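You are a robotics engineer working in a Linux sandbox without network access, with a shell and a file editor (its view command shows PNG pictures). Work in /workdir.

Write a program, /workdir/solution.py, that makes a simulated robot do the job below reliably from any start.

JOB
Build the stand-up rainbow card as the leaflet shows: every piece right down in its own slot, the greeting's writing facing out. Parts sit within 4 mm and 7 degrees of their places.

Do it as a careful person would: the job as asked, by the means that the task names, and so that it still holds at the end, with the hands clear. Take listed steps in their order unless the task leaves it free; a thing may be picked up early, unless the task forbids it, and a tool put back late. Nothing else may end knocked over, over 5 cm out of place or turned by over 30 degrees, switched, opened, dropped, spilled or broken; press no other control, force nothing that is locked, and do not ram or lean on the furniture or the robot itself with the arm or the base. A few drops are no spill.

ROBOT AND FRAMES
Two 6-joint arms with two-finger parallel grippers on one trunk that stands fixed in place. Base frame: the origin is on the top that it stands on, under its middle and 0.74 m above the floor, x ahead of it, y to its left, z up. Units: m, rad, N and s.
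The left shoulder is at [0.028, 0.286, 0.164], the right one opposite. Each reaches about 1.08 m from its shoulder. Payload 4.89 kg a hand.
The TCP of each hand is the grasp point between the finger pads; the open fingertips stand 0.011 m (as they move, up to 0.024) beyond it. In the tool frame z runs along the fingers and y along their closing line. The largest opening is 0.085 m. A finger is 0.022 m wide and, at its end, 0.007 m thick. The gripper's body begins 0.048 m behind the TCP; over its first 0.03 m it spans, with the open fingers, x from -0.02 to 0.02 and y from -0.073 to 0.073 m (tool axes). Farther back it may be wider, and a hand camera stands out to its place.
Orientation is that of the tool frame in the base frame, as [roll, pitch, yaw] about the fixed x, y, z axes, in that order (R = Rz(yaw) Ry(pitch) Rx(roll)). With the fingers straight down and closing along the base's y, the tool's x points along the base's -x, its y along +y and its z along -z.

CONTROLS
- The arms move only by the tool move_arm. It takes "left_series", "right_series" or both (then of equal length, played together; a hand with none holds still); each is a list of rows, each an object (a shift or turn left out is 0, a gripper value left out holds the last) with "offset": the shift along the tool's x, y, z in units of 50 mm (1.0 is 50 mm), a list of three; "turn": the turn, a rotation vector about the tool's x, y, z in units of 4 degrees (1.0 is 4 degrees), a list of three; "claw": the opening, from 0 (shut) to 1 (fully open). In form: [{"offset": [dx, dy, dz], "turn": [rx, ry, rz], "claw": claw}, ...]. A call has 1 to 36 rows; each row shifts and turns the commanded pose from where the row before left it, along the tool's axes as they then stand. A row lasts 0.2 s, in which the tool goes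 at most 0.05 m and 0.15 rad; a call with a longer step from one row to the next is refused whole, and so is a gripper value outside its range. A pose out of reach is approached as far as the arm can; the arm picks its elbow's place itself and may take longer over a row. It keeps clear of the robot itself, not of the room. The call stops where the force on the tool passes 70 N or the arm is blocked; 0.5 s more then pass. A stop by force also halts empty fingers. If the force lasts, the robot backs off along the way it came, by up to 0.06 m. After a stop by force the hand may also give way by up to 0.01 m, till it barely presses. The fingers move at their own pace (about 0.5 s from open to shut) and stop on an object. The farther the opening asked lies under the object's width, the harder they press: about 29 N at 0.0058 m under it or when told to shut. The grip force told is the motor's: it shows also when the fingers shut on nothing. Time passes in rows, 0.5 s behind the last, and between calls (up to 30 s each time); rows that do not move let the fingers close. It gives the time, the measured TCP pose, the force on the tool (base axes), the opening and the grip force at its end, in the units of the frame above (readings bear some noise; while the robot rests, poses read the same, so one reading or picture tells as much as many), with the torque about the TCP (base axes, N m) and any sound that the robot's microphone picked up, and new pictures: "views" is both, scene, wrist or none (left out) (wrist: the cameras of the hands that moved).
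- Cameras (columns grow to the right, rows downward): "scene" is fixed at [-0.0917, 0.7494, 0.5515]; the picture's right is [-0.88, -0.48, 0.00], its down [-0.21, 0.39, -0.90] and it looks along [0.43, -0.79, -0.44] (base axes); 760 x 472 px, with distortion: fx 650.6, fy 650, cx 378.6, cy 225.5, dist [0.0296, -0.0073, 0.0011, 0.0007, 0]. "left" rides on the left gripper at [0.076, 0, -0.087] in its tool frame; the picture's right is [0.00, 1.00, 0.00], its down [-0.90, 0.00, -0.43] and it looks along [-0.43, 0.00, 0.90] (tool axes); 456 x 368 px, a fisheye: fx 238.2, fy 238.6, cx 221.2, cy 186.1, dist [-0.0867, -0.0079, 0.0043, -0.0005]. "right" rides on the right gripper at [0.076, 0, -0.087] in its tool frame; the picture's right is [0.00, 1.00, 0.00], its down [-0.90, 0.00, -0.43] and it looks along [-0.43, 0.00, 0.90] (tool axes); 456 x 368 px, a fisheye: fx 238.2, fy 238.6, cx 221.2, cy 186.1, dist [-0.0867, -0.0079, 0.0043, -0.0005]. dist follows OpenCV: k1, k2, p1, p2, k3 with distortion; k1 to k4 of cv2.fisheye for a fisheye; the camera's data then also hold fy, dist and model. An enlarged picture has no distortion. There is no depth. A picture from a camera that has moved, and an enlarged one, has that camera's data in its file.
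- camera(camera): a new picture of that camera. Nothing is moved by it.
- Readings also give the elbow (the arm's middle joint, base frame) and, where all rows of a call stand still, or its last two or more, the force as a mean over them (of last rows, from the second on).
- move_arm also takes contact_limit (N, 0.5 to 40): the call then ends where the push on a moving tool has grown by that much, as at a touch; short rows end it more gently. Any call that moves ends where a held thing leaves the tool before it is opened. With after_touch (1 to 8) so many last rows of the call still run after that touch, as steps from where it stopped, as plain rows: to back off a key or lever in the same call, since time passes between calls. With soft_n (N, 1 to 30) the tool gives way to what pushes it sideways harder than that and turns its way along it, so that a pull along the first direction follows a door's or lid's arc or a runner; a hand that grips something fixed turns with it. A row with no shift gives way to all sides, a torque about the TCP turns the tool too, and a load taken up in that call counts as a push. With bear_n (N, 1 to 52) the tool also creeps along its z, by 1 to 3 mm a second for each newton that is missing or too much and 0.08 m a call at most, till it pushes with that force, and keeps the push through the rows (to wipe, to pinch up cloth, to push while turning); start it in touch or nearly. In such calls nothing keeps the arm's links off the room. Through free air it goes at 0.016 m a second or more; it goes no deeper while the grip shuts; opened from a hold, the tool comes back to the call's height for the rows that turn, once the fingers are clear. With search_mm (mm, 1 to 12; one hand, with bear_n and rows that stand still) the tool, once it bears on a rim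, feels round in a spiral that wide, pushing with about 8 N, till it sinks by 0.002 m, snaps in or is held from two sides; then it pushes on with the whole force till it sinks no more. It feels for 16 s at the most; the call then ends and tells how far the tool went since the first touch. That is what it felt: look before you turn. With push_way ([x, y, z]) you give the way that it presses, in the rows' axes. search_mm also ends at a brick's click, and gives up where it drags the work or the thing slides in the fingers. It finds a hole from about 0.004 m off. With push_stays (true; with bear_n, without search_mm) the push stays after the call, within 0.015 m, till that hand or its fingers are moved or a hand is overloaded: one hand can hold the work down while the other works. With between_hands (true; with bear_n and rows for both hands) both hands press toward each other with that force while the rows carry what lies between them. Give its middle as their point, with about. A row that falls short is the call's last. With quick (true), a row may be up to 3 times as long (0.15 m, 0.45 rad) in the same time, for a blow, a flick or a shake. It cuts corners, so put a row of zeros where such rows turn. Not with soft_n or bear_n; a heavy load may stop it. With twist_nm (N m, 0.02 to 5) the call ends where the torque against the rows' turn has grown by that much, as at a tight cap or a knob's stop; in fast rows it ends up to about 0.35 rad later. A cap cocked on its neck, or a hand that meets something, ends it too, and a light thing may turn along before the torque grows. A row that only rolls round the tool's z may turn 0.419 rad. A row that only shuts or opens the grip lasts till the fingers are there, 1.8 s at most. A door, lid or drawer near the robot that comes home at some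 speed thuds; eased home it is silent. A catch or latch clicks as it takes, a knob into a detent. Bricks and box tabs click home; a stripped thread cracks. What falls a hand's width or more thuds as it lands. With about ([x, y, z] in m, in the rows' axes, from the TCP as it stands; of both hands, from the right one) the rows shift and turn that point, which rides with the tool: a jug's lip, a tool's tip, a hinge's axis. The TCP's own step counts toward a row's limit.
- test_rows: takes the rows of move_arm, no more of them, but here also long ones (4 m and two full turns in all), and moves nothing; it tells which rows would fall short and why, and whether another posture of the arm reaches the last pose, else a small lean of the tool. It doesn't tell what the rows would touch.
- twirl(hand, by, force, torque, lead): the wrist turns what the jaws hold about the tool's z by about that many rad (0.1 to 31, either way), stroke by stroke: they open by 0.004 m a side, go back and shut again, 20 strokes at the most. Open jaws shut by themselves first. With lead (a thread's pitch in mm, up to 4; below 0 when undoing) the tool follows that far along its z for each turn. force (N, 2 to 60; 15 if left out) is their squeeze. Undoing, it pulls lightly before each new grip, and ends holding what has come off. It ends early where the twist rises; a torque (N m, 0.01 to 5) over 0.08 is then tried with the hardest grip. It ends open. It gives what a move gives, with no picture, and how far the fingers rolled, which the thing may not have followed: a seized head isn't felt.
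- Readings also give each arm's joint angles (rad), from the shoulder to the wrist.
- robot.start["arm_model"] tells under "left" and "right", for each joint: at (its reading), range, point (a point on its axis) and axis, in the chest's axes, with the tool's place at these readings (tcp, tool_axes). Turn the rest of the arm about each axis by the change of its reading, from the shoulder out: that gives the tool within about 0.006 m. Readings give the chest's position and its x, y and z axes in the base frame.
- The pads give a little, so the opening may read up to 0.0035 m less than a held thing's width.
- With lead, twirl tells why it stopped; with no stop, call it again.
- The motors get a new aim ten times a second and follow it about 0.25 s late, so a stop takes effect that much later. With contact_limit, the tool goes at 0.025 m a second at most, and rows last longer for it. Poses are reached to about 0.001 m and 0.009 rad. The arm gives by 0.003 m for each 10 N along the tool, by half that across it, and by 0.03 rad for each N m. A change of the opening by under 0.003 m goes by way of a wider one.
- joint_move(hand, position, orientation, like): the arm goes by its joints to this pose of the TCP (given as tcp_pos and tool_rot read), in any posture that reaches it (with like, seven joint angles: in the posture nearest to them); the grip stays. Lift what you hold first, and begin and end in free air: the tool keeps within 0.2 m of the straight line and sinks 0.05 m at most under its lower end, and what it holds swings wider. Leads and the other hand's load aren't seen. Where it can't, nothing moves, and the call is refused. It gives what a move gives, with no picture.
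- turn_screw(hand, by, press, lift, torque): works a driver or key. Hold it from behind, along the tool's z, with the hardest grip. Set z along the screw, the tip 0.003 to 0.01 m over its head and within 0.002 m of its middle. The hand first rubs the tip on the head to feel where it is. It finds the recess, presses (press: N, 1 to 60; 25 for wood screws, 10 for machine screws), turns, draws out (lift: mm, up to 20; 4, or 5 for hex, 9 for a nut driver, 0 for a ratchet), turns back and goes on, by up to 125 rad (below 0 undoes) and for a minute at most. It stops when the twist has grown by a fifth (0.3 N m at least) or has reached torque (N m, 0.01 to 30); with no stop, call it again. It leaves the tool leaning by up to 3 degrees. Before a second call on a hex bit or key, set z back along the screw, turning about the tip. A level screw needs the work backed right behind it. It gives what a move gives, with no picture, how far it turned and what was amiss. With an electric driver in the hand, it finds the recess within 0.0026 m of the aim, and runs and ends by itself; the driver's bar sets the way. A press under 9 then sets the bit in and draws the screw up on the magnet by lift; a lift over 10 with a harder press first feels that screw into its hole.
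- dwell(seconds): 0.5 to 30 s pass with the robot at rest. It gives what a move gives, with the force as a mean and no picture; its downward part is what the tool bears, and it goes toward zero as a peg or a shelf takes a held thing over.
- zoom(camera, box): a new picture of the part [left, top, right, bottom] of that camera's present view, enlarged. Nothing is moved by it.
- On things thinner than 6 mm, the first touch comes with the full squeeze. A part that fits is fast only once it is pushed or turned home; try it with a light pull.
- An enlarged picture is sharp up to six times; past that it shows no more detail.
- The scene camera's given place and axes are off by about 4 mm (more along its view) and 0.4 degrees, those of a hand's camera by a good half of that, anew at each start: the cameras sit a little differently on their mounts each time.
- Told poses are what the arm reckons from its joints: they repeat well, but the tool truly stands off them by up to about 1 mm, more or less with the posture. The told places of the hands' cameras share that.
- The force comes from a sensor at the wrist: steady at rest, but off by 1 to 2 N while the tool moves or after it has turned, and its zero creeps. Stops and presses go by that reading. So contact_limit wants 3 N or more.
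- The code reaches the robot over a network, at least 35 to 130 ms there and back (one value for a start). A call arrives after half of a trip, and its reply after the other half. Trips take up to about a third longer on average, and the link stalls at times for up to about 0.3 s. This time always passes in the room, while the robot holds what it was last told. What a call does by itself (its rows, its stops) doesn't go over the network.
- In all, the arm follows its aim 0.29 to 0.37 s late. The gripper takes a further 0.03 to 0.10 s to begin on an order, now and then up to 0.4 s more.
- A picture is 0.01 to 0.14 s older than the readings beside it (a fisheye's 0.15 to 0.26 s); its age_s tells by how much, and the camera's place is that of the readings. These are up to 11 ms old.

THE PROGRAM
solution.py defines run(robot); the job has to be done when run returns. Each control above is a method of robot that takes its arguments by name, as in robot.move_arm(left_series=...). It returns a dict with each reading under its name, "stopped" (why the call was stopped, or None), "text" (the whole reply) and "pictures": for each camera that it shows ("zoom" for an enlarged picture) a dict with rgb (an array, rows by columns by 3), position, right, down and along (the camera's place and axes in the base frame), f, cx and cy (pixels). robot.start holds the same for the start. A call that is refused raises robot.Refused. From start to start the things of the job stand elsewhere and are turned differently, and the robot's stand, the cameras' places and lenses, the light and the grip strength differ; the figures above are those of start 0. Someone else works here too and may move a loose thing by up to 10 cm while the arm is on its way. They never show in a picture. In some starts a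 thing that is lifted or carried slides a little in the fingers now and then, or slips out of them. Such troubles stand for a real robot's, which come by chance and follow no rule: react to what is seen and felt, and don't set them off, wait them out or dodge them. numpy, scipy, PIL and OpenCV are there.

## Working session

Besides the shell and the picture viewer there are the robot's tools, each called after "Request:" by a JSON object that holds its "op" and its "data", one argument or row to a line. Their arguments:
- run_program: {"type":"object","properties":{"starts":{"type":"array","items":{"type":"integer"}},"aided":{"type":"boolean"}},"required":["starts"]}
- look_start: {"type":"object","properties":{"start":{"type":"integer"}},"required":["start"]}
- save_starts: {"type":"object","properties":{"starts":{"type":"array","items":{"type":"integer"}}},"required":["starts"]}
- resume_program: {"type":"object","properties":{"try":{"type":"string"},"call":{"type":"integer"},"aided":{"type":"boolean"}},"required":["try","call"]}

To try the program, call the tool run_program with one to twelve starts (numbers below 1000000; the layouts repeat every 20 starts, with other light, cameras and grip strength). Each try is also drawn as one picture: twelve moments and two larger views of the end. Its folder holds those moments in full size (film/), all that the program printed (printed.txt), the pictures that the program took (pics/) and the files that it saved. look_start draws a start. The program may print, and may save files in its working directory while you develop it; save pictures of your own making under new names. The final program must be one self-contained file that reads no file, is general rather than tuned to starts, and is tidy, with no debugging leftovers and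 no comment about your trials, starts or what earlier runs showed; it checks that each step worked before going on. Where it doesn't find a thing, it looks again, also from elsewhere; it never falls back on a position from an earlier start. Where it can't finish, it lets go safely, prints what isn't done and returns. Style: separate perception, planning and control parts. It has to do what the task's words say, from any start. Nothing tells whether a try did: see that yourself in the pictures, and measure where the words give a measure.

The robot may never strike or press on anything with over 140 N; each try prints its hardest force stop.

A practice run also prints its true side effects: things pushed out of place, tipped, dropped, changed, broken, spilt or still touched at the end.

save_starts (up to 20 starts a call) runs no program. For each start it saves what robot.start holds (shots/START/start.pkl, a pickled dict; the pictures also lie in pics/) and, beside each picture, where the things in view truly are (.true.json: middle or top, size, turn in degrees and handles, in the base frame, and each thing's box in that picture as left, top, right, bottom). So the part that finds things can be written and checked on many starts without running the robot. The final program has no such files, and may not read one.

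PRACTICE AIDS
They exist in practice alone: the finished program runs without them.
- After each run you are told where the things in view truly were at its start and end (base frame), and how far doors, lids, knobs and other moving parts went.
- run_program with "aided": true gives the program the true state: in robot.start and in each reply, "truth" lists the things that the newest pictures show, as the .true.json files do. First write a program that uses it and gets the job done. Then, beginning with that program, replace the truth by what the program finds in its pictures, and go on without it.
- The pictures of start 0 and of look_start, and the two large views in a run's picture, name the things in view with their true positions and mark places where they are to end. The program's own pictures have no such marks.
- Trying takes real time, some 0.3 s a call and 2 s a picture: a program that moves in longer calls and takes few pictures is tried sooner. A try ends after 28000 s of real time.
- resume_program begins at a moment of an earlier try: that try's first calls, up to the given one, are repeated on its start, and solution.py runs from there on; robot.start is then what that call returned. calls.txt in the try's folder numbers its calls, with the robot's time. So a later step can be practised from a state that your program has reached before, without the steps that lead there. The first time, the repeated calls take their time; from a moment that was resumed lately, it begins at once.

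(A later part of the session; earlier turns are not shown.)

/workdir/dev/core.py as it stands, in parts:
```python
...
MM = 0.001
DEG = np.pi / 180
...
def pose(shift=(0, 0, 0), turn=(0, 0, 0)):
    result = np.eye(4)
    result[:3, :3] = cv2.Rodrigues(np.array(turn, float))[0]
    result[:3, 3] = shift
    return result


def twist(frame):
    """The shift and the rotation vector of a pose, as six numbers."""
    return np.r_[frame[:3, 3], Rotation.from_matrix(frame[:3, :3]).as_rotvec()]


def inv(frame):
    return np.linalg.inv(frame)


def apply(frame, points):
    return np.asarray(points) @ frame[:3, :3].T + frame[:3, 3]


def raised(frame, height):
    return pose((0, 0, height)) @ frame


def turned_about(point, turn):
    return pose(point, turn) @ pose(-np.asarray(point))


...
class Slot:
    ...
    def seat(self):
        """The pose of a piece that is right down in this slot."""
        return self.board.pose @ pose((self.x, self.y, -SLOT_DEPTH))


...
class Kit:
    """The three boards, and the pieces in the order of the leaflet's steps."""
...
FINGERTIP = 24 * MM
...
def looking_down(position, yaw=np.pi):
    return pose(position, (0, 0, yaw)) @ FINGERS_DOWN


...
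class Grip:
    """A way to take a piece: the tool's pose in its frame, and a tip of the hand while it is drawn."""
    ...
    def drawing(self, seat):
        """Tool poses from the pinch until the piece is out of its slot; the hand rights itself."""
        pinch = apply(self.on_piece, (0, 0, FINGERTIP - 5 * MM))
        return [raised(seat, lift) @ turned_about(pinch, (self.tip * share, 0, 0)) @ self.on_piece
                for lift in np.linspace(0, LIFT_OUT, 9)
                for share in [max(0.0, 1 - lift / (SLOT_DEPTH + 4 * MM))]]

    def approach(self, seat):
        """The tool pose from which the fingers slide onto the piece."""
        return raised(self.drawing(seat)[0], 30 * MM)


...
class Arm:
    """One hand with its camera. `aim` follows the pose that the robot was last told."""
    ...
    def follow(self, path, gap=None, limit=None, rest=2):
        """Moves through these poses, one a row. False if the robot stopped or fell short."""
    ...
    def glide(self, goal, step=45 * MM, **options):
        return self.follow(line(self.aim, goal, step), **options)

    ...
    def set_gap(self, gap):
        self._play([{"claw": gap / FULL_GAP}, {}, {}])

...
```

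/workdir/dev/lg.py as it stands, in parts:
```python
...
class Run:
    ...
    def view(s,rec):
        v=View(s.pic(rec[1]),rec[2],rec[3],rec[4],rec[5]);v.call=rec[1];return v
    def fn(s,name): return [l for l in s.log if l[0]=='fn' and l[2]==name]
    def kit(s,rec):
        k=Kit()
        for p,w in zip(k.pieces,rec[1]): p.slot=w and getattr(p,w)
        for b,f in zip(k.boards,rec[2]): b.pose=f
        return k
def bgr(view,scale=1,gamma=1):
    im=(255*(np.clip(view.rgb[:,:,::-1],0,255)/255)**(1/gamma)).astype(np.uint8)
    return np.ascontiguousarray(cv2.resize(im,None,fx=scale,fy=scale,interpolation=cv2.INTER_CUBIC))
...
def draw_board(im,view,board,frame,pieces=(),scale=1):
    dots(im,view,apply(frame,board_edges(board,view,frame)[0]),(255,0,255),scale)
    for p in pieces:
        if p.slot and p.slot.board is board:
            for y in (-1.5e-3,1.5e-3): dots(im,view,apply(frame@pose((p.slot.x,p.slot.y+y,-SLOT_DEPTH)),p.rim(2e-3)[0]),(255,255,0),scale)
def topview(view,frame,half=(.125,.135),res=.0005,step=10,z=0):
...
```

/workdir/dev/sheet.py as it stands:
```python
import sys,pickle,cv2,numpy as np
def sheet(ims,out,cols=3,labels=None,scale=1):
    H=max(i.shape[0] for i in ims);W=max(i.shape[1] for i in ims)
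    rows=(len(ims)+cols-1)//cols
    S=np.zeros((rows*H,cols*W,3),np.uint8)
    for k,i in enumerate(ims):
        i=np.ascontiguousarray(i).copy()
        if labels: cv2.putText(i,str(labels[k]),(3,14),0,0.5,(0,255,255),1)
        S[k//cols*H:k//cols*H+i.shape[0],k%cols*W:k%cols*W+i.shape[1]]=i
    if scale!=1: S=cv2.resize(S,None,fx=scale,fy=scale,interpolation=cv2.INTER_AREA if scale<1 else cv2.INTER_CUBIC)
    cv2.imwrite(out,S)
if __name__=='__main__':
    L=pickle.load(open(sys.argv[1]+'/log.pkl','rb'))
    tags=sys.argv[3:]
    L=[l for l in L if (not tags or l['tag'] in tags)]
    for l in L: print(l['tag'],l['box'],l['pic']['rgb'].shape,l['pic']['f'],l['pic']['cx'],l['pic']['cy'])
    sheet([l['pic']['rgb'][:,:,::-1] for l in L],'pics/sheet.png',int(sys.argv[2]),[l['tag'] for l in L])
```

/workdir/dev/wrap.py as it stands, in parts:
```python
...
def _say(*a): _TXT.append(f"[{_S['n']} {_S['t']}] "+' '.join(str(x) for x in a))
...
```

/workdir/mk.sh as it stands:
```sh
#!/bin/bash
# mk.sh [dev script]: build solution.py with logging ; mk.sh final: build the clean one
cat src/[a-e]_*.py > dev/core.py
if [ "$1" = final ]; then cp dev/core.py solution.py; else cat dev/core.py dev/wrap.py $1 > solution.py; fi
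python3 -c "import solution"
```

View /workdir/runs/010_start6/film.png

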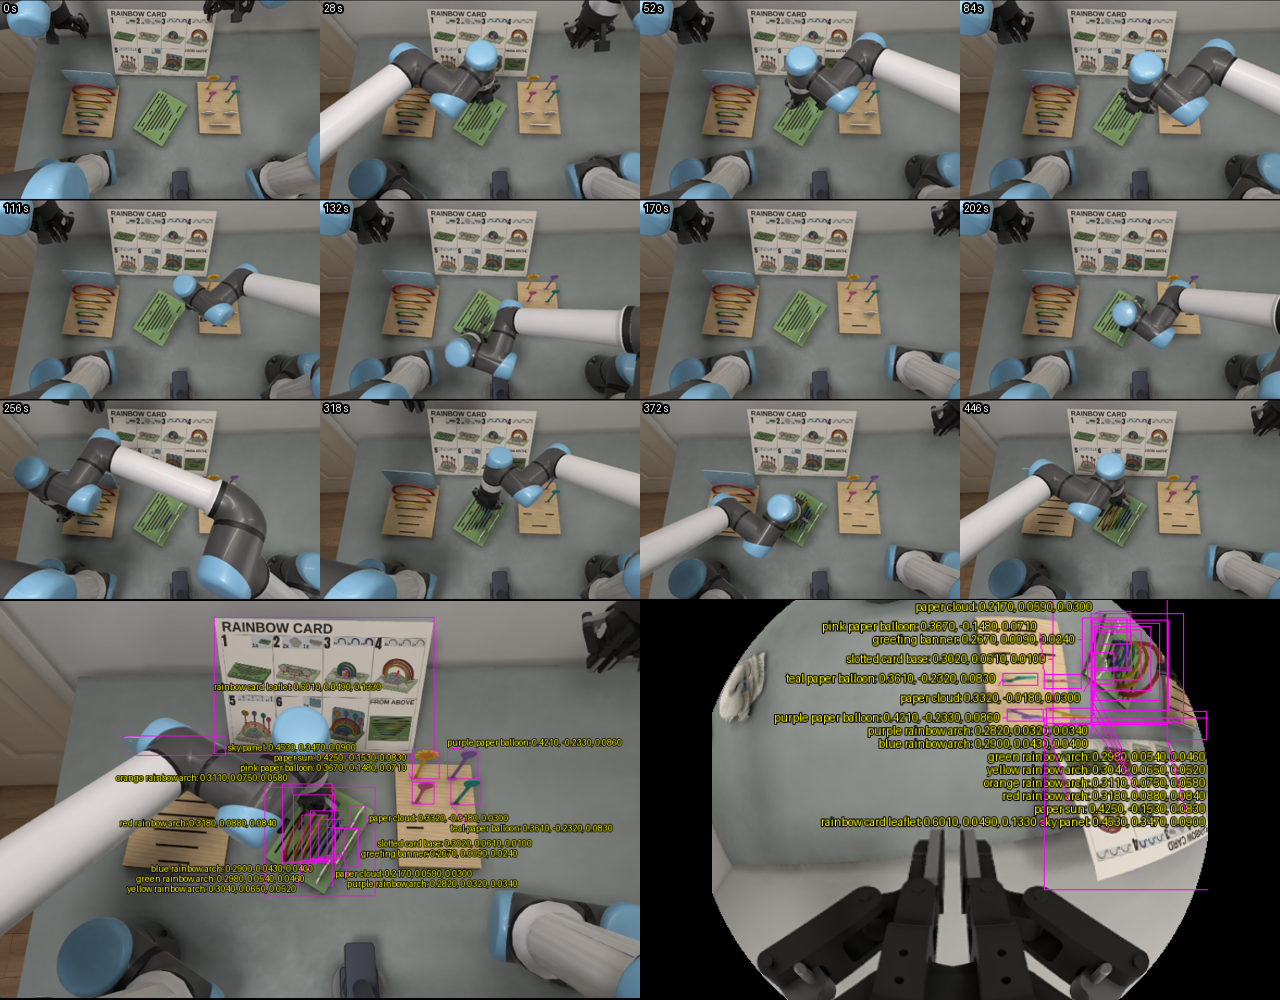

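```bash
cd /workdir && cat > dev/u1.py <<'E'
from lg import *
r=Run(10)
print(r.calls[55][4]['text'][:900])
for n,l in r.calls.items():
    if l[2]=='zoom' and n>225:
        for t in l[4]['truth']:
            if t['name'] in('red rainbow arch','sky panel'): print(n,{k:v for k,v in t.items() if k not in('box','boxes')})
ims=[];lab=[]
for l in r.fn('locate_board'):
    if l[1] in(45,72,232,254,257,260):
        v=r.view(l[3][0]);k=r.kit(l[3][2]);b=[b for b in k.boards if b.name==l[3][1][1]][0]
        im=bgr(v);draw_board(im,v,b,l[5],k.pieces);ims.append(im);lab.append(l[1])
sheet(ims,'pics/sheet.png',3,lab)
E
python3 dev/u1.py; grep -E "insert|choose_grip .*->" runs/010_start6/trace.txt
```

```text
time_s: 95.8
left_tcp_pos: [0.4372, 0.3501, 0.4194]
left_tool_rot: [3.138, 0.0, -2.969]
left_force: [-0.7, -0.6, -0.4]
left_ft_torque: [0.08, -0.09, -0.02]
left_finger_gap: 0.012
left_finger_force: 0.0
left_joint angles: [-0.171, -0.29, 0.0, 1.628, 1.339, 1.574, 0.002]
left_elbow: [-0.0589, 0.392, 0.5711]
right_tcp_pos: [0.2683, 0.0083, 0.0547]
right_tool_rot: [-3.14, 0.005, -0.585]
right_force: [0.2, 0.2, -0.1]
right_ft_torque: [-0.04, 0.03, -0.01]
right_finger_gap: 0.0029
right_finger_force: 34.8
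right_joint angles: [0.829, 0.202, 0.0, 2.176, 2.379, 1.566, -1.726]
right_elbow: [0.1128, -0.352, 0.5801]
right joints allow a turn about the tool's z of: [4.712, -1.222]
chest position: [0.0001, 0.0, 0.1638]
chest axes: [[1.0, 0.0, 0.0], [0.0, 1.0, 0.0], [0.0, 0.0, 1.0]]
stopped in row 3 (right hand): the force on the tool changed by as much as was asked; the commanded pose now lies on the r
228 {'name': 'red rainbow arch', 'centre': [0.414, 0.35, 0.064], 'size': [0.184, 0.003, 0.119], 'yaw': -96.0, 'tilt': 0, 'foot_top_z': [0.004, 0.123]}
228 {'name': 'sky panel', 'centre': [0.447, 0.347, 0.09], 'size': [0.2, 0.003, 0.172], 'yaw': -96.0, 'tilt': 1, 'foot_top_z': [0.004, 0.176]}
232 {'name': 'red rainbow arch', 'centre': [0.414, 0.35, 0.064], 'size': [0.184, 0.003, 0.119], 'yaw': -96.0, 'tilt': 0, 'foot_top_z': [0.004, 0.123]}
232 {'name': 'sky panel', 'centre': [0.447, 0.347, 0.09], 'size': [0.2, 0.003, 0.172], 'yaw': -96.0, 'tilt': 1, 'foot_top_z': [0.004, 0.176]}
235 {'name': 'red rainbow arch', 'centre': [0.414, 0.35, 0.064], 'size': [0.184, 0.003, 0.119], 'yaw': -96.0, 'tilt': 0, 'foot_top_z': [0.004, 0.123]}
235 {'name': 'sky panel', 'centre': [0.447, 0.347, 0.09], 'size': [0.2, 0.003, 0.172], 'yaw': -96.0, 'tilt': 1, 'foot_top_z': [0.004, 0.176]}
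238 {'name': 'red rainbow arch', 'centre': [0.414, 0.35, 0.064], 'size': [0.184, 0.003, 0.119], 'yaw': -96.0, 'tilt': 0, 'foot_top_z': [0.004, 0.123]}
238 {'name': 'sky panel', 'centre': [0.447, 0.347, 0.09], 'size': [0.2, 0.003, 0.172], 'yaw': -96.0, 'tilt': 1, 'foot_top_z': [0.004, 0.176]}
246 {'name': 'red rainbow arch', 'centre': [0.414, 0.35, 0.064], 'size': [0.184, 0.003, 0.119], 'yaw': -96.0, 'tilt': 0, 'foot_top_z': [0.004, 0.123]}
246 {'name': 'sky panel', 'centre': [0.447, 0.347, 0.09], 'size': [0.2, 0.003, 0.172], 'yaw': -96.0, 'tilt': 1, 'foot_top_z': [0.004, 0.176]}
250 {'name': 'red rainbow arch', 'centre': [0.414, 0.35, 0.064], 'size': [0.184, 0.003, 0.119], 'yaw': -96.0, 'tilt': 0, 'foot_top_z': [0.004, 0.123]}
250 {'name': 'sky panel', 'centre': [0.447, 0.347, 0.09], 'size': [0.2, 0.003, 0.172], 'yaw': -96.0, 'tilt': 1, 'foot_top_z': [0.004, 0.176]}
254 {'name': 'red rainbow arch', 'centre': [0.414, 0.35, 0.064], 'size': [0.184, 0.003, 0.119], 'yaw': -96.0, 'tilt': 0, 'foot_top_z': [0.004, 0.123]}
254 {'name': 'sky panel', 'centre': [0.446, 0.347, 0.09], 'size': [0.2, 0.003, 0.172], 'yaw': -96.0, 'tilt': 1, 'foot_top_z': [0.004, 0.176]}
257 {'name': 'red rainbow arch', 'centre': [0.318, 0.087, 0.25], 'size': [0.184, 0.003, 0.119], 'yaw': -34.0, 'tilt': 1, 'foot_top_z': [0.19, 0.31]}
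257 {'name': 'sky panel', 'centre': [0.453, 0.347, 0.09], 'size': [0.2, 0.003, 0.172], 'yaw': -96.0, 'tilt': 0, 'foot_top_z': [0.004, 0.176]}
260 {'name': 'red rainbow arch', 'centre': [0.319, 0.088, 0.084], 'size': [0.184, 0.003, 0.119], 'yaw': -34.0, 'tilt': 1, 'foot_top_z': [0.024, 0.145]}
260 {'name': 'sky panel', 'centre': [0.453, 0.347, 0.09], 'size': [0.2, 0.003, 0.172], 'yaw': -96.0, 'tilt': 0, 'foot_top_z': [0.004, 0.176]}
264 {'name': 'red rainbow arch', 'centre': [0.317, 0.087, 0.085], 'size': [0.184, 0.003, 0.119], 'yaw': -34.0, 'tilt': 1, 'foot_top_z': [0.024, 0.145]}
264 {'name': 'sky panel', 'centre': [0.453, 0.347, 0.09], 'size': [0.2, 0.003, 0.172], 'yaw': -96.0, 'tilt': 0, 'foot_top_z': [0.004, 0.176]}
268 {'name': 'red rainbow arch', 'centre': [0.319, 0.087, 0.084], 'size': [0.184, 0.003, 0.119], 'yaw': -33.0, 'tilt': 1, 'foot_top_z': [0.024, 0.144]}
268 {'name': 'sky panel', 'centre': [0.453, 0.347, 0.09], 'size': [0.2, 0.003, 0.172], 'yaw': -96.0, 'tilt': 0, 'foot_top_z': [0.004, 0.176]}
[39 64.7]   choose_grip greeting banner -> Grip(right x0 side1.0 lean-0 tip0 cost0.0) cpu 0.2
[55 95.8]   insert -> 0.0018 cpu 0.0
[60 99.3]   choose_grip left cloud -> Grip(right x-11 side1.0 lean-25 tip0 cost1.7) cpu 0.2
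[77 132.1]   insert -> 0.0125 cpu 0.0
[82 139.6]   insert -> 0.0124 cpu 0.0
[93 160.5]   insert -> -0.0003 cpu 0.0
[100 170.1]   choose_grip right cloud -> Grip(right x-11 side-1.0 lean25 tip0 cost3.3) cpu 0.3
[117 203.6]   insert -> -0.0001 cpu 0.0
[123 209.5]   choose_grip purple arch -> Grip(right x0 side1.0 lean-0 tip0 cost1.0) cpu 0.2
[143 248.9]   insert -> -0.0002 cpu 0.0
[148 252.2]   choose_grip blue arch -> Grip(right x0 side1.0 lean-0 tip0 cost1.9) cpu 0.1
[167 287.4]   insert -> -0.0000 cpu 0.0
[178 290.9]   choose_grip green arch -> Grip(right x18 side1.0 lean15 tip0 cost3.0) cpu 0.4
[196 325.4]   insert -> -0.0002 cpu 0.0
[202 334.6]   choose_grip yellow arch -> Grip(left x-21 side-1.0 lean15 tip0 cost1.6) cpu 0.2
[221 370.6]   insert -> 0.0004 cpu 0.0
[226 374.1]   choose_grip orange arch -> Grip(left x0 side-1.0 lean-0 tip0 cost2.1) cpu 0.1
[243 405.2]   insert -> 0.0009 cpu 0.0
[248 408.8]   choose_grip red arch -> Grip(left x0 side-1.0 lean-0 tip14 cost2.4) cpu 0.4
[262 433.6]   insert -> 0.0171 cpu 0.0
[266 438.7]   insert -> 0.0195 cpu 0.0
[270 444.0]   insert -> 0.0194 cpu 0.0
```

View /workdir/pics/sheet.png

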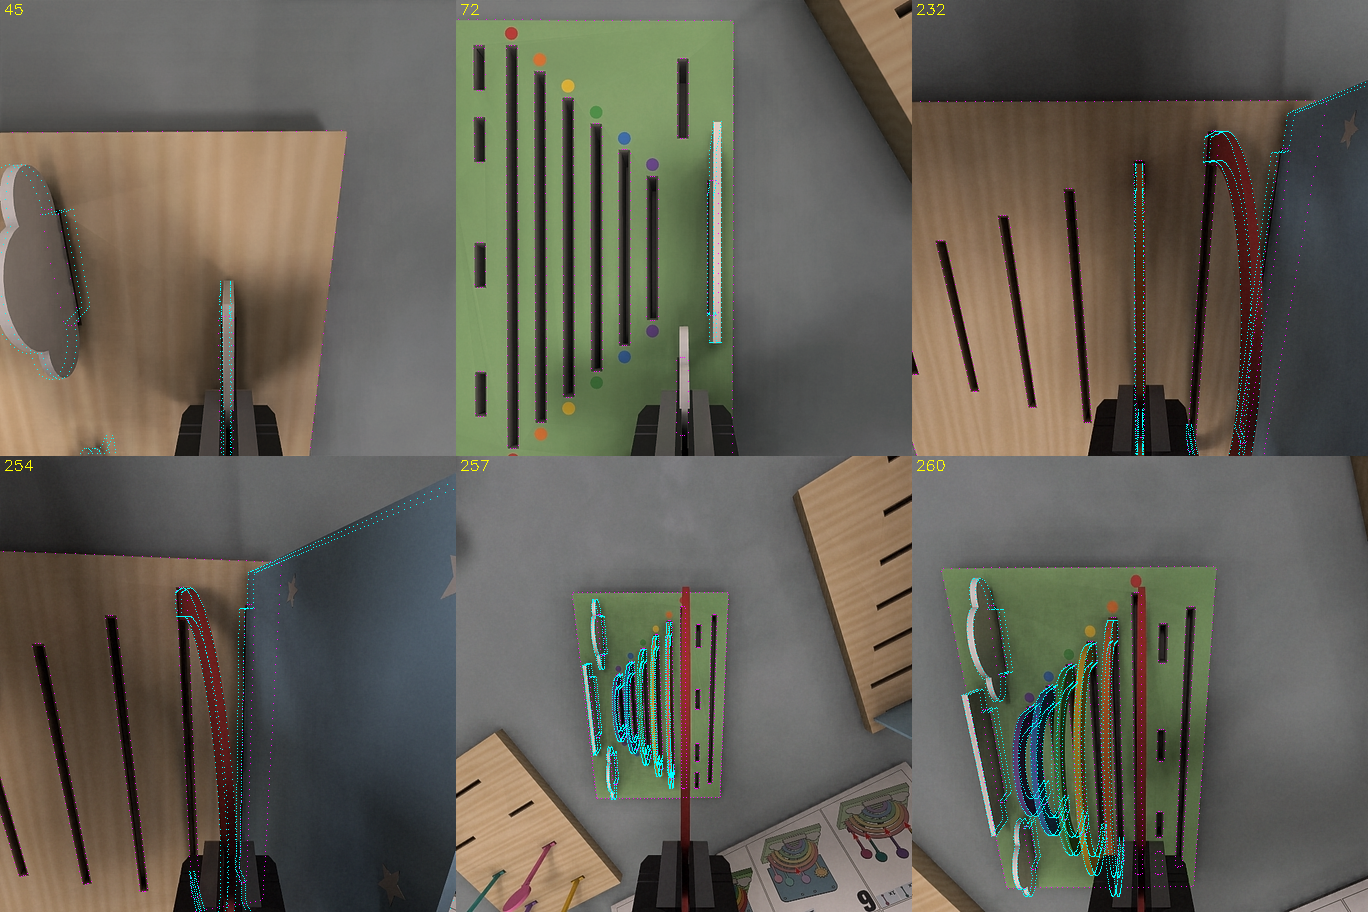

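```bash
cd /workdir && cat > dev/u2.py <<'E'
from lg import *
r=Run(10)
for n in(55,77,93,243): print(r.calls[n][4]['text'].split('chest axes')[1].split('\n',1)[1][:600]);print([k for k in r.calls[n][4] if 'left' not in k])
ims=[];lab=[]
for l in r.fn('locate_board'):
    if l[3][1][1]!='card base': print(l[1],l[3][1][1],None if l[5] is None else twist(l[5])*1e3)
    if l[1] in(62,250):
        v=r.view(l[3][0]);ims.append(topview(v,l[5],res=.0004));lab.append(l[1])
sheet(ims,'pics/sheet.png',2,lab)
E
python3 dev/u2.py;  grep -v "fit_board" runs/010_start6/trace.txt | cut -c1-110 | awk '/place  right card/{c++} c==4{f=1} /choose_grip  green/{f=0} f' | head -50
```

```text
stopped in row 3 (right hand): the force on the tool changed by as much as was asked; the commanded pose now lies on the row's line, as far along as the tool got
['stopped', 'text', 'time_s', 'right_tcp_pos', 'right_tool_rot', 'right_force', 'right_ft_torque', 'right_finger_gap', 'right_finger_force', 'right_joint angles', 'right_elbow', "right joints allow a turn about the tool's z of", 'chest position', 'chest axes', 'stopped in row 3 (right hand)', 'truth']
stopped in row 3 (right hand): the force on the tool changed by as much as was asked; the commanded pose now lies on the row's line, as far along as the tool got
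['stopped', 'text', 'time_s', 'right_tcp_pos', 'right_tool_rot', 'right_force', 'right_ft_torque', 'right_finger_gap', 'right_finger_force', 'right_joint angles', 'right_elbow', "right joints allow a turn about the tool's z of", 'chest position', 'chest axes', 'stopped in row 3 (right hand)', 'truth']
stopped in row 5 (right hand): the force on the tool changed by as much as was asked; the commanded pose now lies on the row's line, as far along as the tool got
['stopped', 'text', 'time_s', 'right_tcp_pos', 'right_tool_rot', 'right_force', 'right_mean force', 'right_ft_torque', 'right_finger_gap', 'right_finger_force', 'right_joint angles', 'right_elbow', "right joints allow a turn about the tool's z of", 'chest position', 'chest axes', 'stopped in row 5 (right hand)', 'truth']
stopped in row 4 (left hand): the force on the tool changed by as much as was asked; the commanded pose now lies on the row's line, as far along as the tool got
['stopped', 'text', 'time_s', 'right_tcp_pos', 'right_tool_rot', 'right_force', 'right_ft_torque', 'right_finger_gap', 'right_finger_force', 'right_joint angles', 'right_elbow', 'chest position', 'chest axes', 'truth']
41 narrow rack [  340.48  -188.61    19.19    -0.03     0.18 -1614.  ]
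45 narrow rack [  340.59  -188.86    19.       0.09     0.05 -1613.17]
62 narrow rack [  340.19  -188.85    19.1      0.1     -0.18 -1613.11]
66 narrow rack [ 309.53 -155.53   18.73    0.14   -0.   3097.26]
102 narrow rack [  341.48  -188.97    19.06     0.21    -0.32 -1615.73]
106 narrow rack [  339.94  -188.45    19.25     0.23     0.96 -1617.91]
125 wide rack [  346.49   357.41    19.29    -0.15     0.22 -1671.05]
129 wide rack [  346.51   357.46    19.35    -0.09    -0.02 -1670.18]
150 wide rack [  346.92   356.92    18.94     0.1      0.02 -1669.58]
154 wide rack [  346.86   357.14    19.22     0.11    -0.37 -1670.1 ]
180 wide rack [  346.66   357.32    19.07    -0.37     0.08 -1670.05]
184 wide rack [  346.53   357.14    19.13    -0.51    -0.31 -1670.74]
204 wide rack [  345.94   356.97    18.02     0.83     0.58 -1674.07]
208 wide rack [  346.31   357.25    18.68     0.88     0.67 -1674.56]
228 wide rack [  346.28   357.77    18.46     0.2     -0.22 -1673.77]
232 wide rack [  346.52   357.76    18.41     0.42     0.17 -1674.81]
250 wide rack [  346.02   358.07    18.71     0.01     0.1  -1674.16]
254 wide rack [  346.38   357.81    18.48     0.07     0.11 -1675.81]
[130 224.4] > place  right card base
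[131 228.2]    move r 15  [282.8  32.  266.3] F [2.43, -0.47, -0.12] gap 0.0029 35.5 
[132 228.2]   locate_board card base -> [ 302.05   61.02   19.     -0.04   -0.08 -583.35] cpu 0.0
[133 229.2]    move r 1  [282.8  32.1 266.4] F [2.2, 0.2, 0.1] gap 0.0029 35.4 
[134 232.2]    move r 12  [283.5  32.1 103. ] F [2.44, 0.33, -0.03] gap 0.0029 35.4 
[135 232.2]   locate_board card base -> [ 302.08   61.26   19.02    0.17   -0.02 -582.85] cpu 0.0
[136 234.7]    move r 8 4 [283.   32.2  95.3] F [0.06, -0.42, 0.19] gap 0.0029 34.9 
[137 236.9]    move r 8 4 [281.8  32.5  95.2] F [-0.1, 0.35, -0.39] gap 0.0029 36.1 
[138 239.2]    move r 8 4 [282.9  32.8  95.3] F [0.22, 0.17, 0.02] gap 0.0029 35.4 
[139 241.5]    move r 8 4 [281.8  32.7  95.9] F [-0.27, 0.31, -0.02] gap 0.0029 35.6 
[139 241.5]   align -> True cpu 0.0
[140 243.4]    move r 6 5 [282.1  33.1  90. ] F [0.36, 0.47, 0.64] gap 0.0029 35.2 
[141 245.7]    move r 8 5 [282.3  33.2  79.6] F [-0.11, 0.1, 0.15] gap 0.0029 35.7 
[142 247.4]    move r 5 5 [282.1  33.1  77.7] F [0.38, 0.09, 1.08] gap 0.0029 35.1 
[143 248.9]    move r 5 5 [282.2  33.1  77.7] F [0.0, -0.2, 0.6] gap 0.0029 35.1 stopped in row 4 (right hand)
[143 248.9]   insert -> -0.0002 cpu 0.0
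[144 250.2]    move r 3  [282.1  33.1  77.6] F [-0.17, -0.1, 0.12] gap 0.006 0.1 
[145 252.2]    move r 7  [282.   33.2 117.3] F [-0.17, -0.33, -0.15] gap 0.006 0.0 
[146 252.2]   locate_board card base -> [ 302.16   61.55   19.3     0.66   -0.18 -583.44] cpu 0.0
[146 252.2] > choose_grip  blue arch
[148 252.2]   choose_grip blue arch -> Grip(right x0 side1.0 lean-0 tip0 cost1.9) cpu 0.1
[148 252.2] > pick  blue arch Grip(right x0 side1.0 lean-0 tip0 cost1.9)
[149 256.2]    move r 14  [279.2 363.9 217.6] F [-2.82, -0.43, 0.08] gap 0.012 0.1 
[150 256.2]   locate_board wide rack -> [  346.92   356.92    18.94     0.1      0.02 -1669.58] cpu 0.0
[151 258.2]    move r 6  [279.2 364.2 119.3] F [-2.64, -0.72, -0.42] gap 0.012 0.0 
[152 260.9]    move r 10 4 [279.3 364.2  88.9] F [-0.32, 0.17, 0.47] gap 0.012 0.1 
[153 262.4]    move r 3  [279.3 364.2  89. ] F [-0.43, 0.27, 0.79] gap 0.0029 35.7 
[154 262.4]   locate_board wide rack -> [  346.86   357.14    19.22     0.11    -0.37 -1670.1 ] cpu 0.0
[155 265.2]    move r 10 15 [279.2 364.3 113.5] F [0.13, -0.54, -1.27] gap 0.0029 35.3 
[155 265.2] > place  right card base
[156 268.9]    move r 15  [290.6  43.8 279.5] F [2.5, -0.47, -0.24] gap 0.0029 34.8 
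[157 268.9]   locate_board card base -> [ 301.78   61.5    19.4    -0.03    0.08 -583.09] cpu 0.0
[158 269.9]    move r 1  [289.6  43.8 279.4] F [2.9, 0.1, -0.5] gap 0.0029 35.3 
[159 273.0]    move r 12  [290.   43.  114.8] F [2.66, 0.14, -0.27] gap 0.0029 35.0 
[160 273.0]   locate_board card base -> [ 302.13   61.2    19.11    0.22    0.51 -582.57] cpu 0.0
[161 275.4]    move r 8 4 [290.   43.  106.4] F [0.36, -0.1, -0.21] gap 0.0029 35.2 
[162 277.7]    move r 8 4 [290.7  43.  106.4] F [-0.32, 0.02, 0.05] gap 0.0029 35.4 
[163 280.0]    move r 8 4 [290.   43.2 107.1] F [0.03, 0.52, -0.22] gap 0.0029 35.8 
[163 280.0]   align -> True cpu 0.0
[164 281.9]    move r 6 5 [289.9  43.4 101.8] F [-0.02, -0.04, 0.41] gap 0.0029 35.9 
[165 284.2]    move r 8 5 [290.   43.   90.6] F [0.3, 0.22, -0.16] gap 0.0029 35.5 
[166 285.9]    move r 5 5 [290.1  43.1  89.1] F [-0.1, -0.27, 1.24] gap 0.0029 35.4 
[167 287.4]    move r 5 5 [290.2  43.3  89.1] F [0.4, 0.7, 1.1] gap 0.0029 35.2 stopped in row 4 (right hand):
[167 287.4]   insert -> -0.0000 cpu 0.0
[168 288.7]    move r 3  [290.3  43.3  89.1] F [-0.02, 0.51, 0.44] gap 0.0075 0.1 
[169 290.9]    move r 8  [290.1  43.5 128.5] F [-0.1, 0.26, 0.02] gap 0.0075 0.0 
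[170 290.9]   locate_board card base -> [ 302.26   61.51   19.07    0.38    0.26 -583.35] cpu 0.0
```

View /workdir/pics/sheet.png

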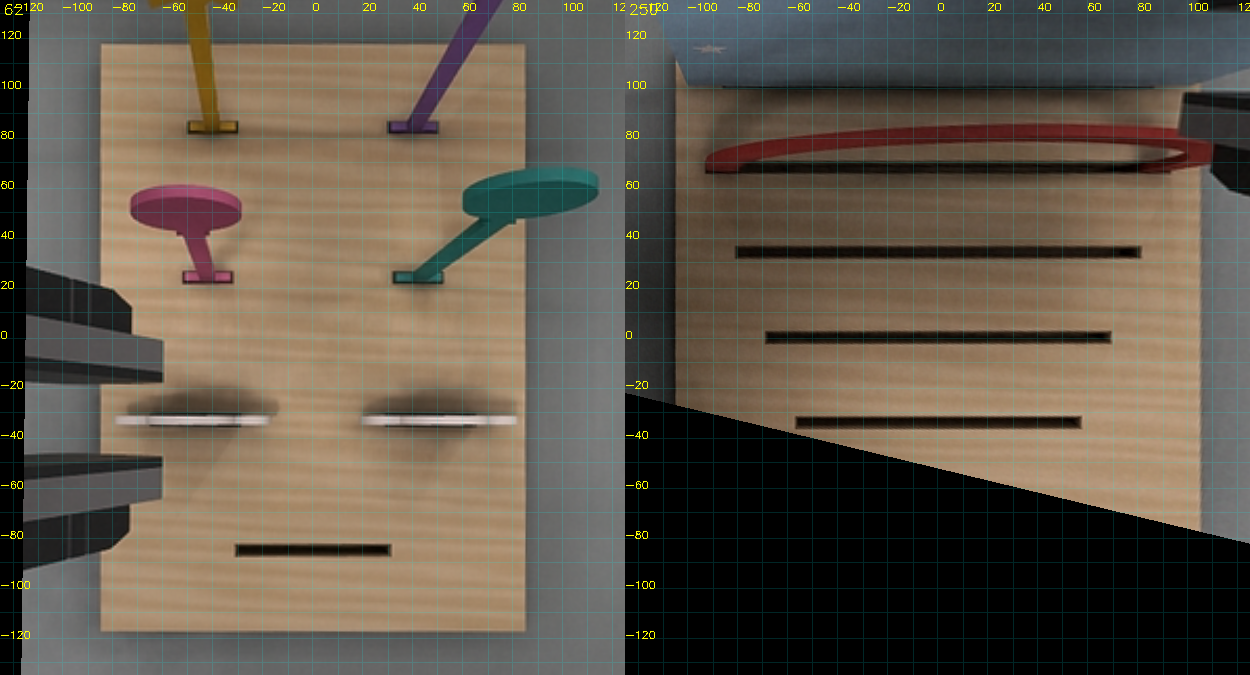

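```bash
cd /workdir && cat > dev/u3.py <<'E'
from lg import *
r=Run(sys.argv[1]);a,b=int(sys.argv[2]),int(sys.argv[3])
for n,l in r.calls.items():
    if a<=n<=b and l[2]=='move_arm':
        h='left' if 'left_series' in l[3] else 'right';R=l[4]
        print(n,h[0],np.array(R[h+'_tcp_pos'])*1e3,R[h+'_finger_gap'],R.get(h+'_mean force',R[h+'_force']),[(t['name'][:5],t['centre'],t['tilt'],t['foot_top_z'][0]) for t in R.get('truth',[]) if any(k in t['name'] for k in sys.argv[4:])])
E
python3 dev/u3.py 10 251 259 red sky
cat > dev/d2.py <<'E'

def _dev(robot):
    robot.start['pictures']={'left':dict(f=238,cx=228,cy=184)}
    a=Arm(robot,'left');k=Kit();p=k.pieces[8]
    k.boards[1].pose=pose((.3463,.3578,.0186),(0,0,-1.675));seat=p.home.seat()
    for tip,depth in ((14,10),(8,10),(5,10),(3,8)):
        g=Grip('left',looking_down((0,0,.119-depth*MM+FINGERTIP),np.pi),tip*DEG,0)
        _say('tip',tip,depth)
        a.glide(g.approach(seat),gap=.009);d=g.drawing(seat)
        if a.glide(d[0],step=4*MM,limit=4):
            a.set_gap(0)
            for i in (1,3,5,7): a.follow(d[i:i+2],limit=15)
            a.follow(d[7:2:-1],limit=5)
            a.set_gap(.009)
        a.glide(g.approach(seat),step=8*MM)
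E
./mk.sh dev/d2.py
```

```text
251 l [411.1 350.6 166.1] 0.012 [3.53, 1.57, 0.27] [('red r', [0.414, 0.35, 0.064], 0, 0.004), ('sky p', [0.447, 0.347, 0.09], 1, 0.004)]
252 l [409.9 350.5 135.9] 0.012 [0.08, -0.05, 0.28] [('red r', [0.414, 0.35, 0.064], 0, 0.004), ('sky p', [0.447, 0.347, 0.09], 1, 0.004)]
253 l [409.7 350.6 136.1] 0.0047 [-2.11, -0.15, 0.82] [('red r', [0.414, 0.35, 0.064], 0, 0.004), ('sky p', [0.446, 0.347, 0.09], 1, 0.004)]
255 l [414.6 350.1 161.5] 0.0029 [-0.18, 0.34, -0.26] [('red r', [0.415, 0.351, 0.088], 1, 0.027), ('sky p', [0.453, 0.347, 0.09], 0, 0.004)]
256 l [318.4  87.3 326.5] 0.0029 [-3.23, -2.21, -0.82] [('red r', [0.318, 0.087, 0.25], 1, 0.19), ('sky p', [0.453, 0.347, 0.09], 0, 0.004)]
258 l [318.4  87.3 326.4] 0.0029 [-2.9, -1.7, -0.9] [('red r', [0.318, 0.087, 0.25], 1, 0.189), ('sky p', [0.453, 0.347, 0.09], 0, 0.004)]
259 l [319.7  88.2 161.1] 0.0029 [-2.86, -1.81, -0.91] [('red r', [0.319, 0.088, 0.084], 1, 0.024), ('sky p', [0.453, 0.347, 0.09], 0, 0.004)]
```

Request:
{"op": "resume_program", "data": {
  "try": "010_start6",
  "call": 251,
  "aided": true
}}

```text
start 6: the program ran to its end; ended at 471 s after 33 calls; force stops 0; side effects: none; picture: runs/011_start6/film.png
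truly, at the start (base frame, m): slotted card base middle [0.303, 0.061, 0.01], turned -34.0 degrees; greeting banner middle [0.256, -0.185, 0.024], turned -93.0 degrees; paper cloud middle [0.31, -0.141, 0.03], turned -93.0 degrees; paper cloud middle [0.305, -0.235, 0.03], turned -93.0 degrees; purple rainbow arch middle [0.245, 0.367, 0.034], turned -96.0 degrees; blue rainbow arch middle [0.279, 0.364, 0.04], turned -96.0 degrees; green rainbow arch middle [0.313, 0.36, 0.046], turned -96.0 degrees; yellow rainbow arch middle [0.347, 0.357, 0.052], turned -96.0 degrees; orange rainbow arch middle [0.38, 0.353, 0.058], turned -96.0 degrees; red rainbow arch middle [0.414, 0.35, 0.064], turned -96.0 degrees; pink paper balloon middle [0.366, -0.148, 0.071], turned -93.0 degrees; teal paper balloon middle [0.361, -0.232, 0.083], turned -93.0 degrees; purple paper balloon middle [0.421, -0.232, 0.086], turned -93.0 degrees; paper sun middle [0.425, -0.153, 0.083], turned -93.0 degrees; sky panel middle [0.447, 0.347, 0.09], turned -96.0 degrees; rainbow card leaflet middle [0.601, 0.049, 0.133], turned -93.0 degrees
truly, at the end (base frame, m): slotted card base middle [0.302, 0.061, 0.01], turned -34.0 degrees; greeting banner middle [0.267, 0.009, 0.024], turned -33.0 degrees; paper cloud middle [0.217, 0.059, 0.03], turned -33.0 degrees; paper cloud middle [0.332, -0.018, 0.03], turned -33.0 degrees; purple rainbow arch middle [0.282, 0.032, 0.034], turned -33.0 degrees; blue rainbow arch middle [0.29, 0.043, 0.04], turned -34.0 degrees; green rainbow arch middle [0.298, 0.054, 0.046], turned -34.0 degrees; yellow rainbow arch middle [0.304, 0.065, 0.052], turned -34.0 degrees; orange rainbow arch middle [0.311, 0.076, 0.058], turned -34.0 degrees; red rainbow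 arch middle [0.433, 0.349, 0.075], turned -96.0 degrees; pink paper balloon middle [0.367, -0.148, 0.071], turned -93.0 degrees; teal paper balloon middle [0.361, -0.232, 0.083], turned -93.0 degrees; purple paper balloon middle [0.421, -0.233, 0.086], turned -93.0 degrees; paper sun middle [0.425, -0.153, 0.083], turned -93.0 degrees; sky panel middle [0.454, 0.348, 0.09], turned -96.0 degrees; wide drying rack middle [0.351, 0.359, 0.01], turned -96.0 degrees
```

```bash
cd /workdir; python3 dev/u3.py 11 0 259 red sky wide
```

```text
1 l [409.6 351.4 166.2] 0.0091 [3.03, 1.33, 0.6] [('red r', [0.414, 0.35, 0.064], 0, 0.004), ('sky p', [0.447, 0.347, 0.09], 1, 0.004), ('wide ', [0.347, 0.357, 0.01], 0, 0.0)]
2 l [409.6 351.2 136.8] 0.0091 [0.04, 0.24, -0.14] [('red r', [0.414, 0.35, 0.064], 0, 0.004), ('sky p', [0.447, 0.347, 0.09], 1, 0.004), ('wide ', [0.347, 0.357, 0.01], 0, 0.0)]
3 l [409.1 350.9 137.1] 0.0047 [-1.62, 0.94, 1.37] [('red r', [0.414, 0.35, 0.064], 0, 0.004), ('sky p', [0.447, 0.347, 0.09], 1, 0.004), ('wide ', [0.347, 0.357, 0.01], 0, 0.0)]
4 l [410.7 350.8 141.8] 0.0036 [-1.42, 0.35, -4.42] [('red r', [0.416, 0.349, 0.067], 3, 0.008), ('sky p', [0.451, 0.346, 0.091], 1, 0.005), ('wide ', [0.351, 0.356, 0.01], 0, 0.0)]
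5 l [412.5 351.  148.1] 0.0031 [0.35, -0.95, -3.46] [('red r', [0.417, 0.35, 0.073], 3, 0.012), ('sky p', [0.454, 0.35, 0.092], 1, 0.004), ('wide ', [0.352, 0.358, 0.012], 1, 0.0)]
6 l [413.9 351.1 155.8] 0.0029 [-0.06, 0.18, 0.11] [('red r', [0.414, 0.351, 0.081], 1, 0.02), ('sky p', [0.452, 0.348, 0.09], 0, 0.004), ('wide ', [0.351, 0.359, 0.01], 0, 0.0)]
7 l [413.7 351.3 162.2] 0.0029 [-0.45, -0.02, 0.07] [('red r', [0.414, 0.351, 0.087], 1, 0.026), ('sky p', [0.452, 0.348, 0.09], 0, 0.004), ('wide ', [0.351, 0.359, 0.01], 0, 0.0)]
8 l [413.  351.2 154.3] 0.0031 [0.3, -0.2, 0.1] [('red r', [0.413, 0.35, 0.079], 1, 0.019), ('sky p', [0.452, 0.348, 0.09], 0, 0.004), ('wide ', [0.351, 0.359, 0.01], 0, 0.0)]
9 l [413.1 351.2 154.4] 0.0099 [0.44, -0.06, -0.03] [('red r', [0.412, 0.351, 0.079], 1, 0.019), ('sky p', [0.454, 0.348, 0.09], 1, 0.004), ('wide ', [0.351, 0.359, 0.01], 0, 0.0)]
10 l [410.4 351.6 166.4] 0.0099 [0.36, -0.39, -0.3] [('red r', [0.433, 0.349, 0.075], 19, 0.019), ('sky p', [0.454, 0.348, 0.09], 1, 0.004), ('wide ', [0.351, 0.359, 0.01], 0, 0.0)]
11 l [411.7 351.4 167.1] 0.0099 [0.09, -0.2, -0.07] [('red r', [0.433, 0.349, 0.075], 19, 0.019), ('sky p', [0.454, 0.348, 0.09], 1, 0.004), ('wide ', [0.351, 0.359, 0.01], 0, 0.0)]
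12 l [412.  351.6 137. ] 0.0099 [-0.16, 0.12, 0.06] [('red r', [0.433, 0.349, 0.075], 19, 0.019), ('sky p', [0.454, 0.348, 0.09], 1, 0.004), ('wide ', [0.351, 0.359, 0.01], 0, 0.0)]
13 l [412.  351.6 136.9] 0.0 [-0.24, 0.09, 0.09] [('red r', [0.433, 0.349, 0.075], 19, 0.019), ('sky p', [0.454, 0.348, 0.09], 1, 0.004), ('wide ', [0.351, 0.359, 0.01], 0, 0.0)]
14 l [412.6 351.1 143.5] 0.0 [0.27, -0.16, -0.15] [('red r', [0.433, 0.349, 0.075], 19, 0.019), ('sky p', [0.454, 0.348, 0.09], 1, 0.004), ('wide ', [0.351, 0.359, 0.01], 0, 0.0)]
15 l [413.3 351.2 149.5] 0.0 [-0.38, 0.21, -0.1] [('red r', [0.433, 0.349, 0.075], 19, 0.019), ('sky p', [0.454, 0.348, 0.09], 1, 0.004), ('wide ', [0.351, 0.359, 0.01], 0, 0.0)]
16 l [414.7 350.9 155.9] 0.0 [-0.04, -0.28, 0.11] [('red r', [0.433, 0.349, 0.075], 19, 0.019), ('sky p', [0.454, 0.348, 0.09], 1, 0.004), ('wide ', [0.351, 0.359, 0.01], 0, 0.0)]
17 l [414.7 351.  161.9] 0.0 [-0.11, 0.19, 0.03] [('red r', [0.433, 0.349, 0.075], 19, 0.019), ('sky p', [0.454, 0.348, 0.09], 1, 0.004), ('wide ', [0.351, 0.359, 0.01], 0, 0.0)]
18 l [413.8 351.3 146.6] 0.0 [0.14, 0.11, 0.33] [('red r', [0.433, 0.349, 0.075], 19, 0.019), ('sky p', [0.454, 0.348, 0.09], 1, 0.004), ('wide ', [0.351, 0.359, 0.01], 0, 0.0)]
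19 l [413.8 351.3 146.6] 0.0099 [0.01, 0.1, 0.32] [('red r', [0.433, 0.349, 0.075], 19, 0.019), ('sky p', [0.454, 0.348, 0.09], 1, 0.004), ('wide ', [0.351, 0.359, 0.01], 0, 0.0)]
20 l [412.  351.2 166.3] 0.0099 [-0.24, -0.31, -0.1] [('red r', [0.433, 0.349, 0.075], 19, 0.019), ('sky p', [0.454, 0.348, 0.09], 1, 0.004), ('wide ', [0.351, 0.359, 0.01], 0, 0.0)]
21 l [413.4 350.9 167.3] 0.0099 [-0.11, -0.34, 0.13] [('red r', [0.433, 0.349, 0.075], 19, 0.019), ('sky p', [0.454, 0.348, 0.09], 1, 0.004), ('wide ', [0.351, 0.359, 0.01], 0, 0.0)]
22 l [413.7 350.9 137.8] 0.0099 [0.06, 0.1, -0.02] [('red r', [0.433, 0.349, 0.075], 19, 0.019), ('sky p', [0.454, 0.348, 0.09], 1, 0.004), ('wide ', [0.351, 0.359, 0.01], 0, 0.0)]
23 l [413.7 350.9 137.8] 0.0 [0.06, 0.01, 0.03] [('red r', [0.433, 0.349, 0.075], 19, 0.019), ('sky p', [0.454, 0.348, 0.09], 1, 0.004), ('wide ', [0.351, 0.359, 0.01], 0, 0.0)]
24 l [414.  350.8 143.3] 0.0 [0.0, -0.1, -0.18] [('red r', [0.433, 0.349, 0.075], 19, 0.019), ('sky p', [0.454, 0.348, 0.09], 1, 0.004), ('wide ', [0.351, 0.359, 0.01], 0, 0.0)]
25 l [414.  351.  149.8] 0.0 [-0.37, 0.16, -0.05] [('red r', [0.433, 0.349, 0.075], 19, 0.019), ('sky p', [0.454, 0.348, 0.09], 1, 0.004), ('wide ', [0.351, 0.359, 0.01], 0, 0.0)]
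26 l [414.8 351.1 156.3] 0.0 [0.0, -0.02, 0.16] [('red r', [0.433, 0.349, 0.075], 19, 0.019), ('sky p', [0.454, 0.348, 0.09], 1, 0.004), ('wide ', [0.351, 0.359, 0.01], 0, 0.0)]
27 l [414.7 351.  162.1] 0.0 [-0.4, -0.08, -0.01] [('red r', [0.433, 0.349, 0.075], 19, 0.019), ('sky p', [0.454, 0.348, 0.09], 1, 0.004), ('wide ', [0.351, 0.359, 0.01], 0, 0.0)]
28 l [414.4 351.3 146.4] 0.0 [0.23, -0.02, 0.28] [('red r', [0.433, 0.349, 0.075], 19, 0.019), ('sky p', [0.454, 0.348, 0.09], 1, 0.004), ('wide ', [0.351, 0.359, 0.01], 0, 0.0)]
29 l [414.4 351.3 146.4] 0.0099 [0.06, 0.01, 0.31] [('red r', [0.433, 0.349, 0.075], 19, 0.019), ('sky p', [0.454, 0.348, 0.09], 1, 0.004), ('wide ', [0.351, 0.359, 0.01], 0, 0.0)]
30 l [413.  351.1 167. ] 0.0099 [0.16, -0.31, -0.13] [('red r', [0.433, 0.349, 0.075], 19, 0.019), ('sky p', [0.454, 0.348, 0.09], 1, 0.004), ('wide ', [0.351, 0.359, 0.01], 0, 0.0)]
31 l [413.6 351.2 169.3] 0.0099 [-0.01, -0.11, -0.06] [('red r', [0.433, 0.349, 0.075], 19, 0.019), ('sky p', [0.454, 0.348, 0.09], 1, 0.004), ('wide ', [0.351, 0.359, 0.01], 0, 0.0)]
32 l [414.3 351.5 141.2] 0.0099 [0.53, 0.22, 2.66] [('red r', [0.433, 0.349, 0.075], 19, 0.019), ('sky p', [0.455, 0.348, 0.09], 2, 0.004), ('wide ', [0.351, 0.359, 0.01], 0, 0.0)]
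33 l [412.7 350.6 168.5] 0.0099 [0.21, 0.22, -0.19] [('red r', [0.433, 0.349, 0.075], 19, 0.019), ('sky p', [0.454, 0.348, 0.09], 1, 0.004), ('wide ', [0.351, 0.359, 0.01], 0, 0.0)]
```

```bash
cd /workdir && cat > dev/u4.py <<'E'
from lg import *
r=Run(sys.argv[1]);last=None
for n,l in r.calls.items():
    if l[2]=='move_arm':
        h='left' if 'left_series' in l[3] else 'right';R=l[4]
        if R[h+'_finger_force']>5 and R.get('truth'):
            T=pose(R[h+'_tcp_pos'],Rotation.from_euler('xyz',R[h+'_tool_rot']).as_rotvec())
            c=[(abs(q[1])+abs(q[0])*.2,t,q) for t in R['truth'] if t['size'][1]<.005 for q in [apply(inv(T),t['centre'])] if q[2]<.13]
            if not c: continue
            d,t,q=min(c,key=lambda x:x[0])
            if d>.012: continue
            if t['name']!=last: print('\n',t['name'][:8],n,end=': ');last=t['name'];q0=q;p=None
            s=f"({(q-q0)[0]*1e3:.0f},{(q-q0)[2]*1e3:.0f},{t['tilt']})".replace('-0','0')
            if s!=p: print(s,end='');p=s
E
python3 dev/u4.py 10
cat > dev/d2.py <<'E'

def _dev(robot):
    robot.start['pictures']={'left':dict(f=238,cx=228,cy=184)}
    a=Arm(robot,'left');k=Kit();p=k.pieces[8]
    k.boards[1].pose=pose((.3463,.3578,.0186),(0,0,-1.675));seat=p.home.seat()
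    on=looking_down((0,0,.119-10*MM+FINGERTIP),np.pi)
    def at(lift,tip): return raised(seat,lift*MM)@turned_about((0,0,.114),(tip*DEG,0,0))@on
    a.glide(at(30,12),gap=.009)
    a.glide(at(0,12),step=4*MM,limit=4)
    a.set_gap(.0032)
    a.glide(at(6,12),step=3*MM,limit=15)
    a.glide(at(12,10),step=3*MM,limit=15)
    a.set_gap(0)
    a.glide(at(15,3),step=5*MM,limit=15)
    a.glide(at(19,0),step=5*MM,limit=15)
    a.glide(at(25,0),step=5*MM,limit=15)
    a.glide(at(200,0))
    a.glide(at(200,0)@pose((.1,0,0),(0,0,1)))
    a.glide(at(200,0))
E
./mk.sh dev/d2.py
```

```text
 greeting 44: (0,0,1)(0,0,0)(0,2,0)(0,3,0)(0,2,0)(0,3,0)(0,2,0)
 paper cl 65: (0,0,0)(0,1,0)(0,0,0)(0,1,0)(0,0,0)(-1,1,1)(0,1,1)(0,1,0)(-1,0,0)(0,0,0)(-1,1,0)(-1,0,0)(0,0,0)(6,0,1)(7,0,0)(6,-1,0)(6,0,0)(6,1,0)(6,0,0)
 purple r 128: (0,0,1)(0,1,1)(0,0,1)(-1,0,1)(0,0,0)(0,1,1)(0,0,1)
 blue rai 153: (0,0,0)(0,1,0)(1,1,0)(1,0,0)(0,1,1)(0,0,1)(1,0,1)(0,0,1)(0,1,0)(0,0,0)
 green ra 183: (0,0,0)(0,1,0)(0,0,0)(0,1,0)(-1,1,0)(-1,0,0)
 yellow r 207: (0,0,1)(0,1,0)(1,1,0)(1,0,0)(0,0,0)(1,0,0)(1,1,0)(1,0,0)
 orange r 231: (0,0,0)(0,1,0)(1,1,0)(1,1,1)(1,0,1)(1,1,0)(0,0,0)(0,1,0)
 red rain 255: (0,0,1)(0,3,1)(0,4,1)(1,3,1)(0,3,1)(1,3,1)
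```

Request:
{"op": "resume_program", "data": {
  "try": "010_start6",
  "call": 251,
  "aided": true
}}

```text
start 6: the program ran to its end; ended at 438 s after 12 calls; force stops 0; side effects: rb red is still touched; picture: runs/012_start6/film.png
truly, at the start (base frame, m): slotted card base middle [0.303, 0.061, 0.01], turned -34.0 degrees; greeting banner middle [0.256, -0.185, 0.024], turned -93.0 degrees; paper cloud middle [0.31, -0.141, 0.03], turned -93.0 degrees; paper cloud middle [0.305, -0.235, 0.03], turned -93.0 degrees; purple rainbow arch middle [0.245, 0.367, 0.034], turned -96.0 degrees; blue rainbow arch middle [0.279, 0.364, 0.04], turned -96.0 degrees; green rainbow arch middle [0.313, 0.36, 0.046], turned -96.0 degrees; yellow rainbow arch middle [0.347, 0.357, 0.052], turned -96.0 degrees; orange rainbow arch middle [0.38, 0.353, 0.058], turned -96.0 degrees; red rainbow arch middle [0.414, 0.35, 0.064], turned -96.0 degrees; pink paper balloon middle [0.366, -0.148, 0.071], turned -93.0 degrees; teal paper balloon middle [0.361, -0.232, 0.083], turned -93.0 degrees; purple paper balloon middle [0.421, -0.232, 0.086], turned -93.0 degrees; paper sun middle [0.425, -0.153, 0.083], turned -93.0 degrees; sky panel middle [0.447, 0.347, 0.09], turned -96.0 degrees; rainbow card leaflet middle [0.601, 0.049, 0.133], turned -93.0 degrees
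truly, at the end (base frame, m): slotted card base middle [0.302, 0.061, 0.01], turned -34.0 degrees; greeting banner middle [0.267, 0.009, 0.024], turned -33.0 degrees; paper cloud middle [0.217, 0.059, 0.03], turned -33.0 degrees; paper cloud middle [0.332, -0.018, 0.03], turned -33.0 degrees; purple rainbow arch middle [0.282, 0.032, 0.034], turned -33.0 degrees; blue rainbow arch middle [0.29, 0.043, 0.04], turned -34.0 degrees; green rainbow arch middle [0.298, 0.054, 0.046], turned -34.0 degrees; yellow rainbow arch middle [0.304, 0.065, 0.052], turned -34.0 degrees; orange rainbow arch middle [0.311, 0.076, 0.058], turned -34.0 degrees; red rainbow arch middle [0.414, 0.349, 0.263], turned -96.0 degrees; pink paper balloon middle [0.367, -0.148, 0.071], turned -93.0 degrees; teal paper balloon middle [0.361, -0.232, 0.083], turned -93.0 degrees; purple paper balloon middle [0.421, -0.233, 0.086], turned -93.0 degrees; paper sun middle [0.425, -0.153, 0.083], turned -93.0 degrees; sky panel middle [0.452, 0.347, 0.09], turned -95.0 degrees; wide drying rack middle [0.351, 0.355, 0.01], turned -95.0 degrees
```

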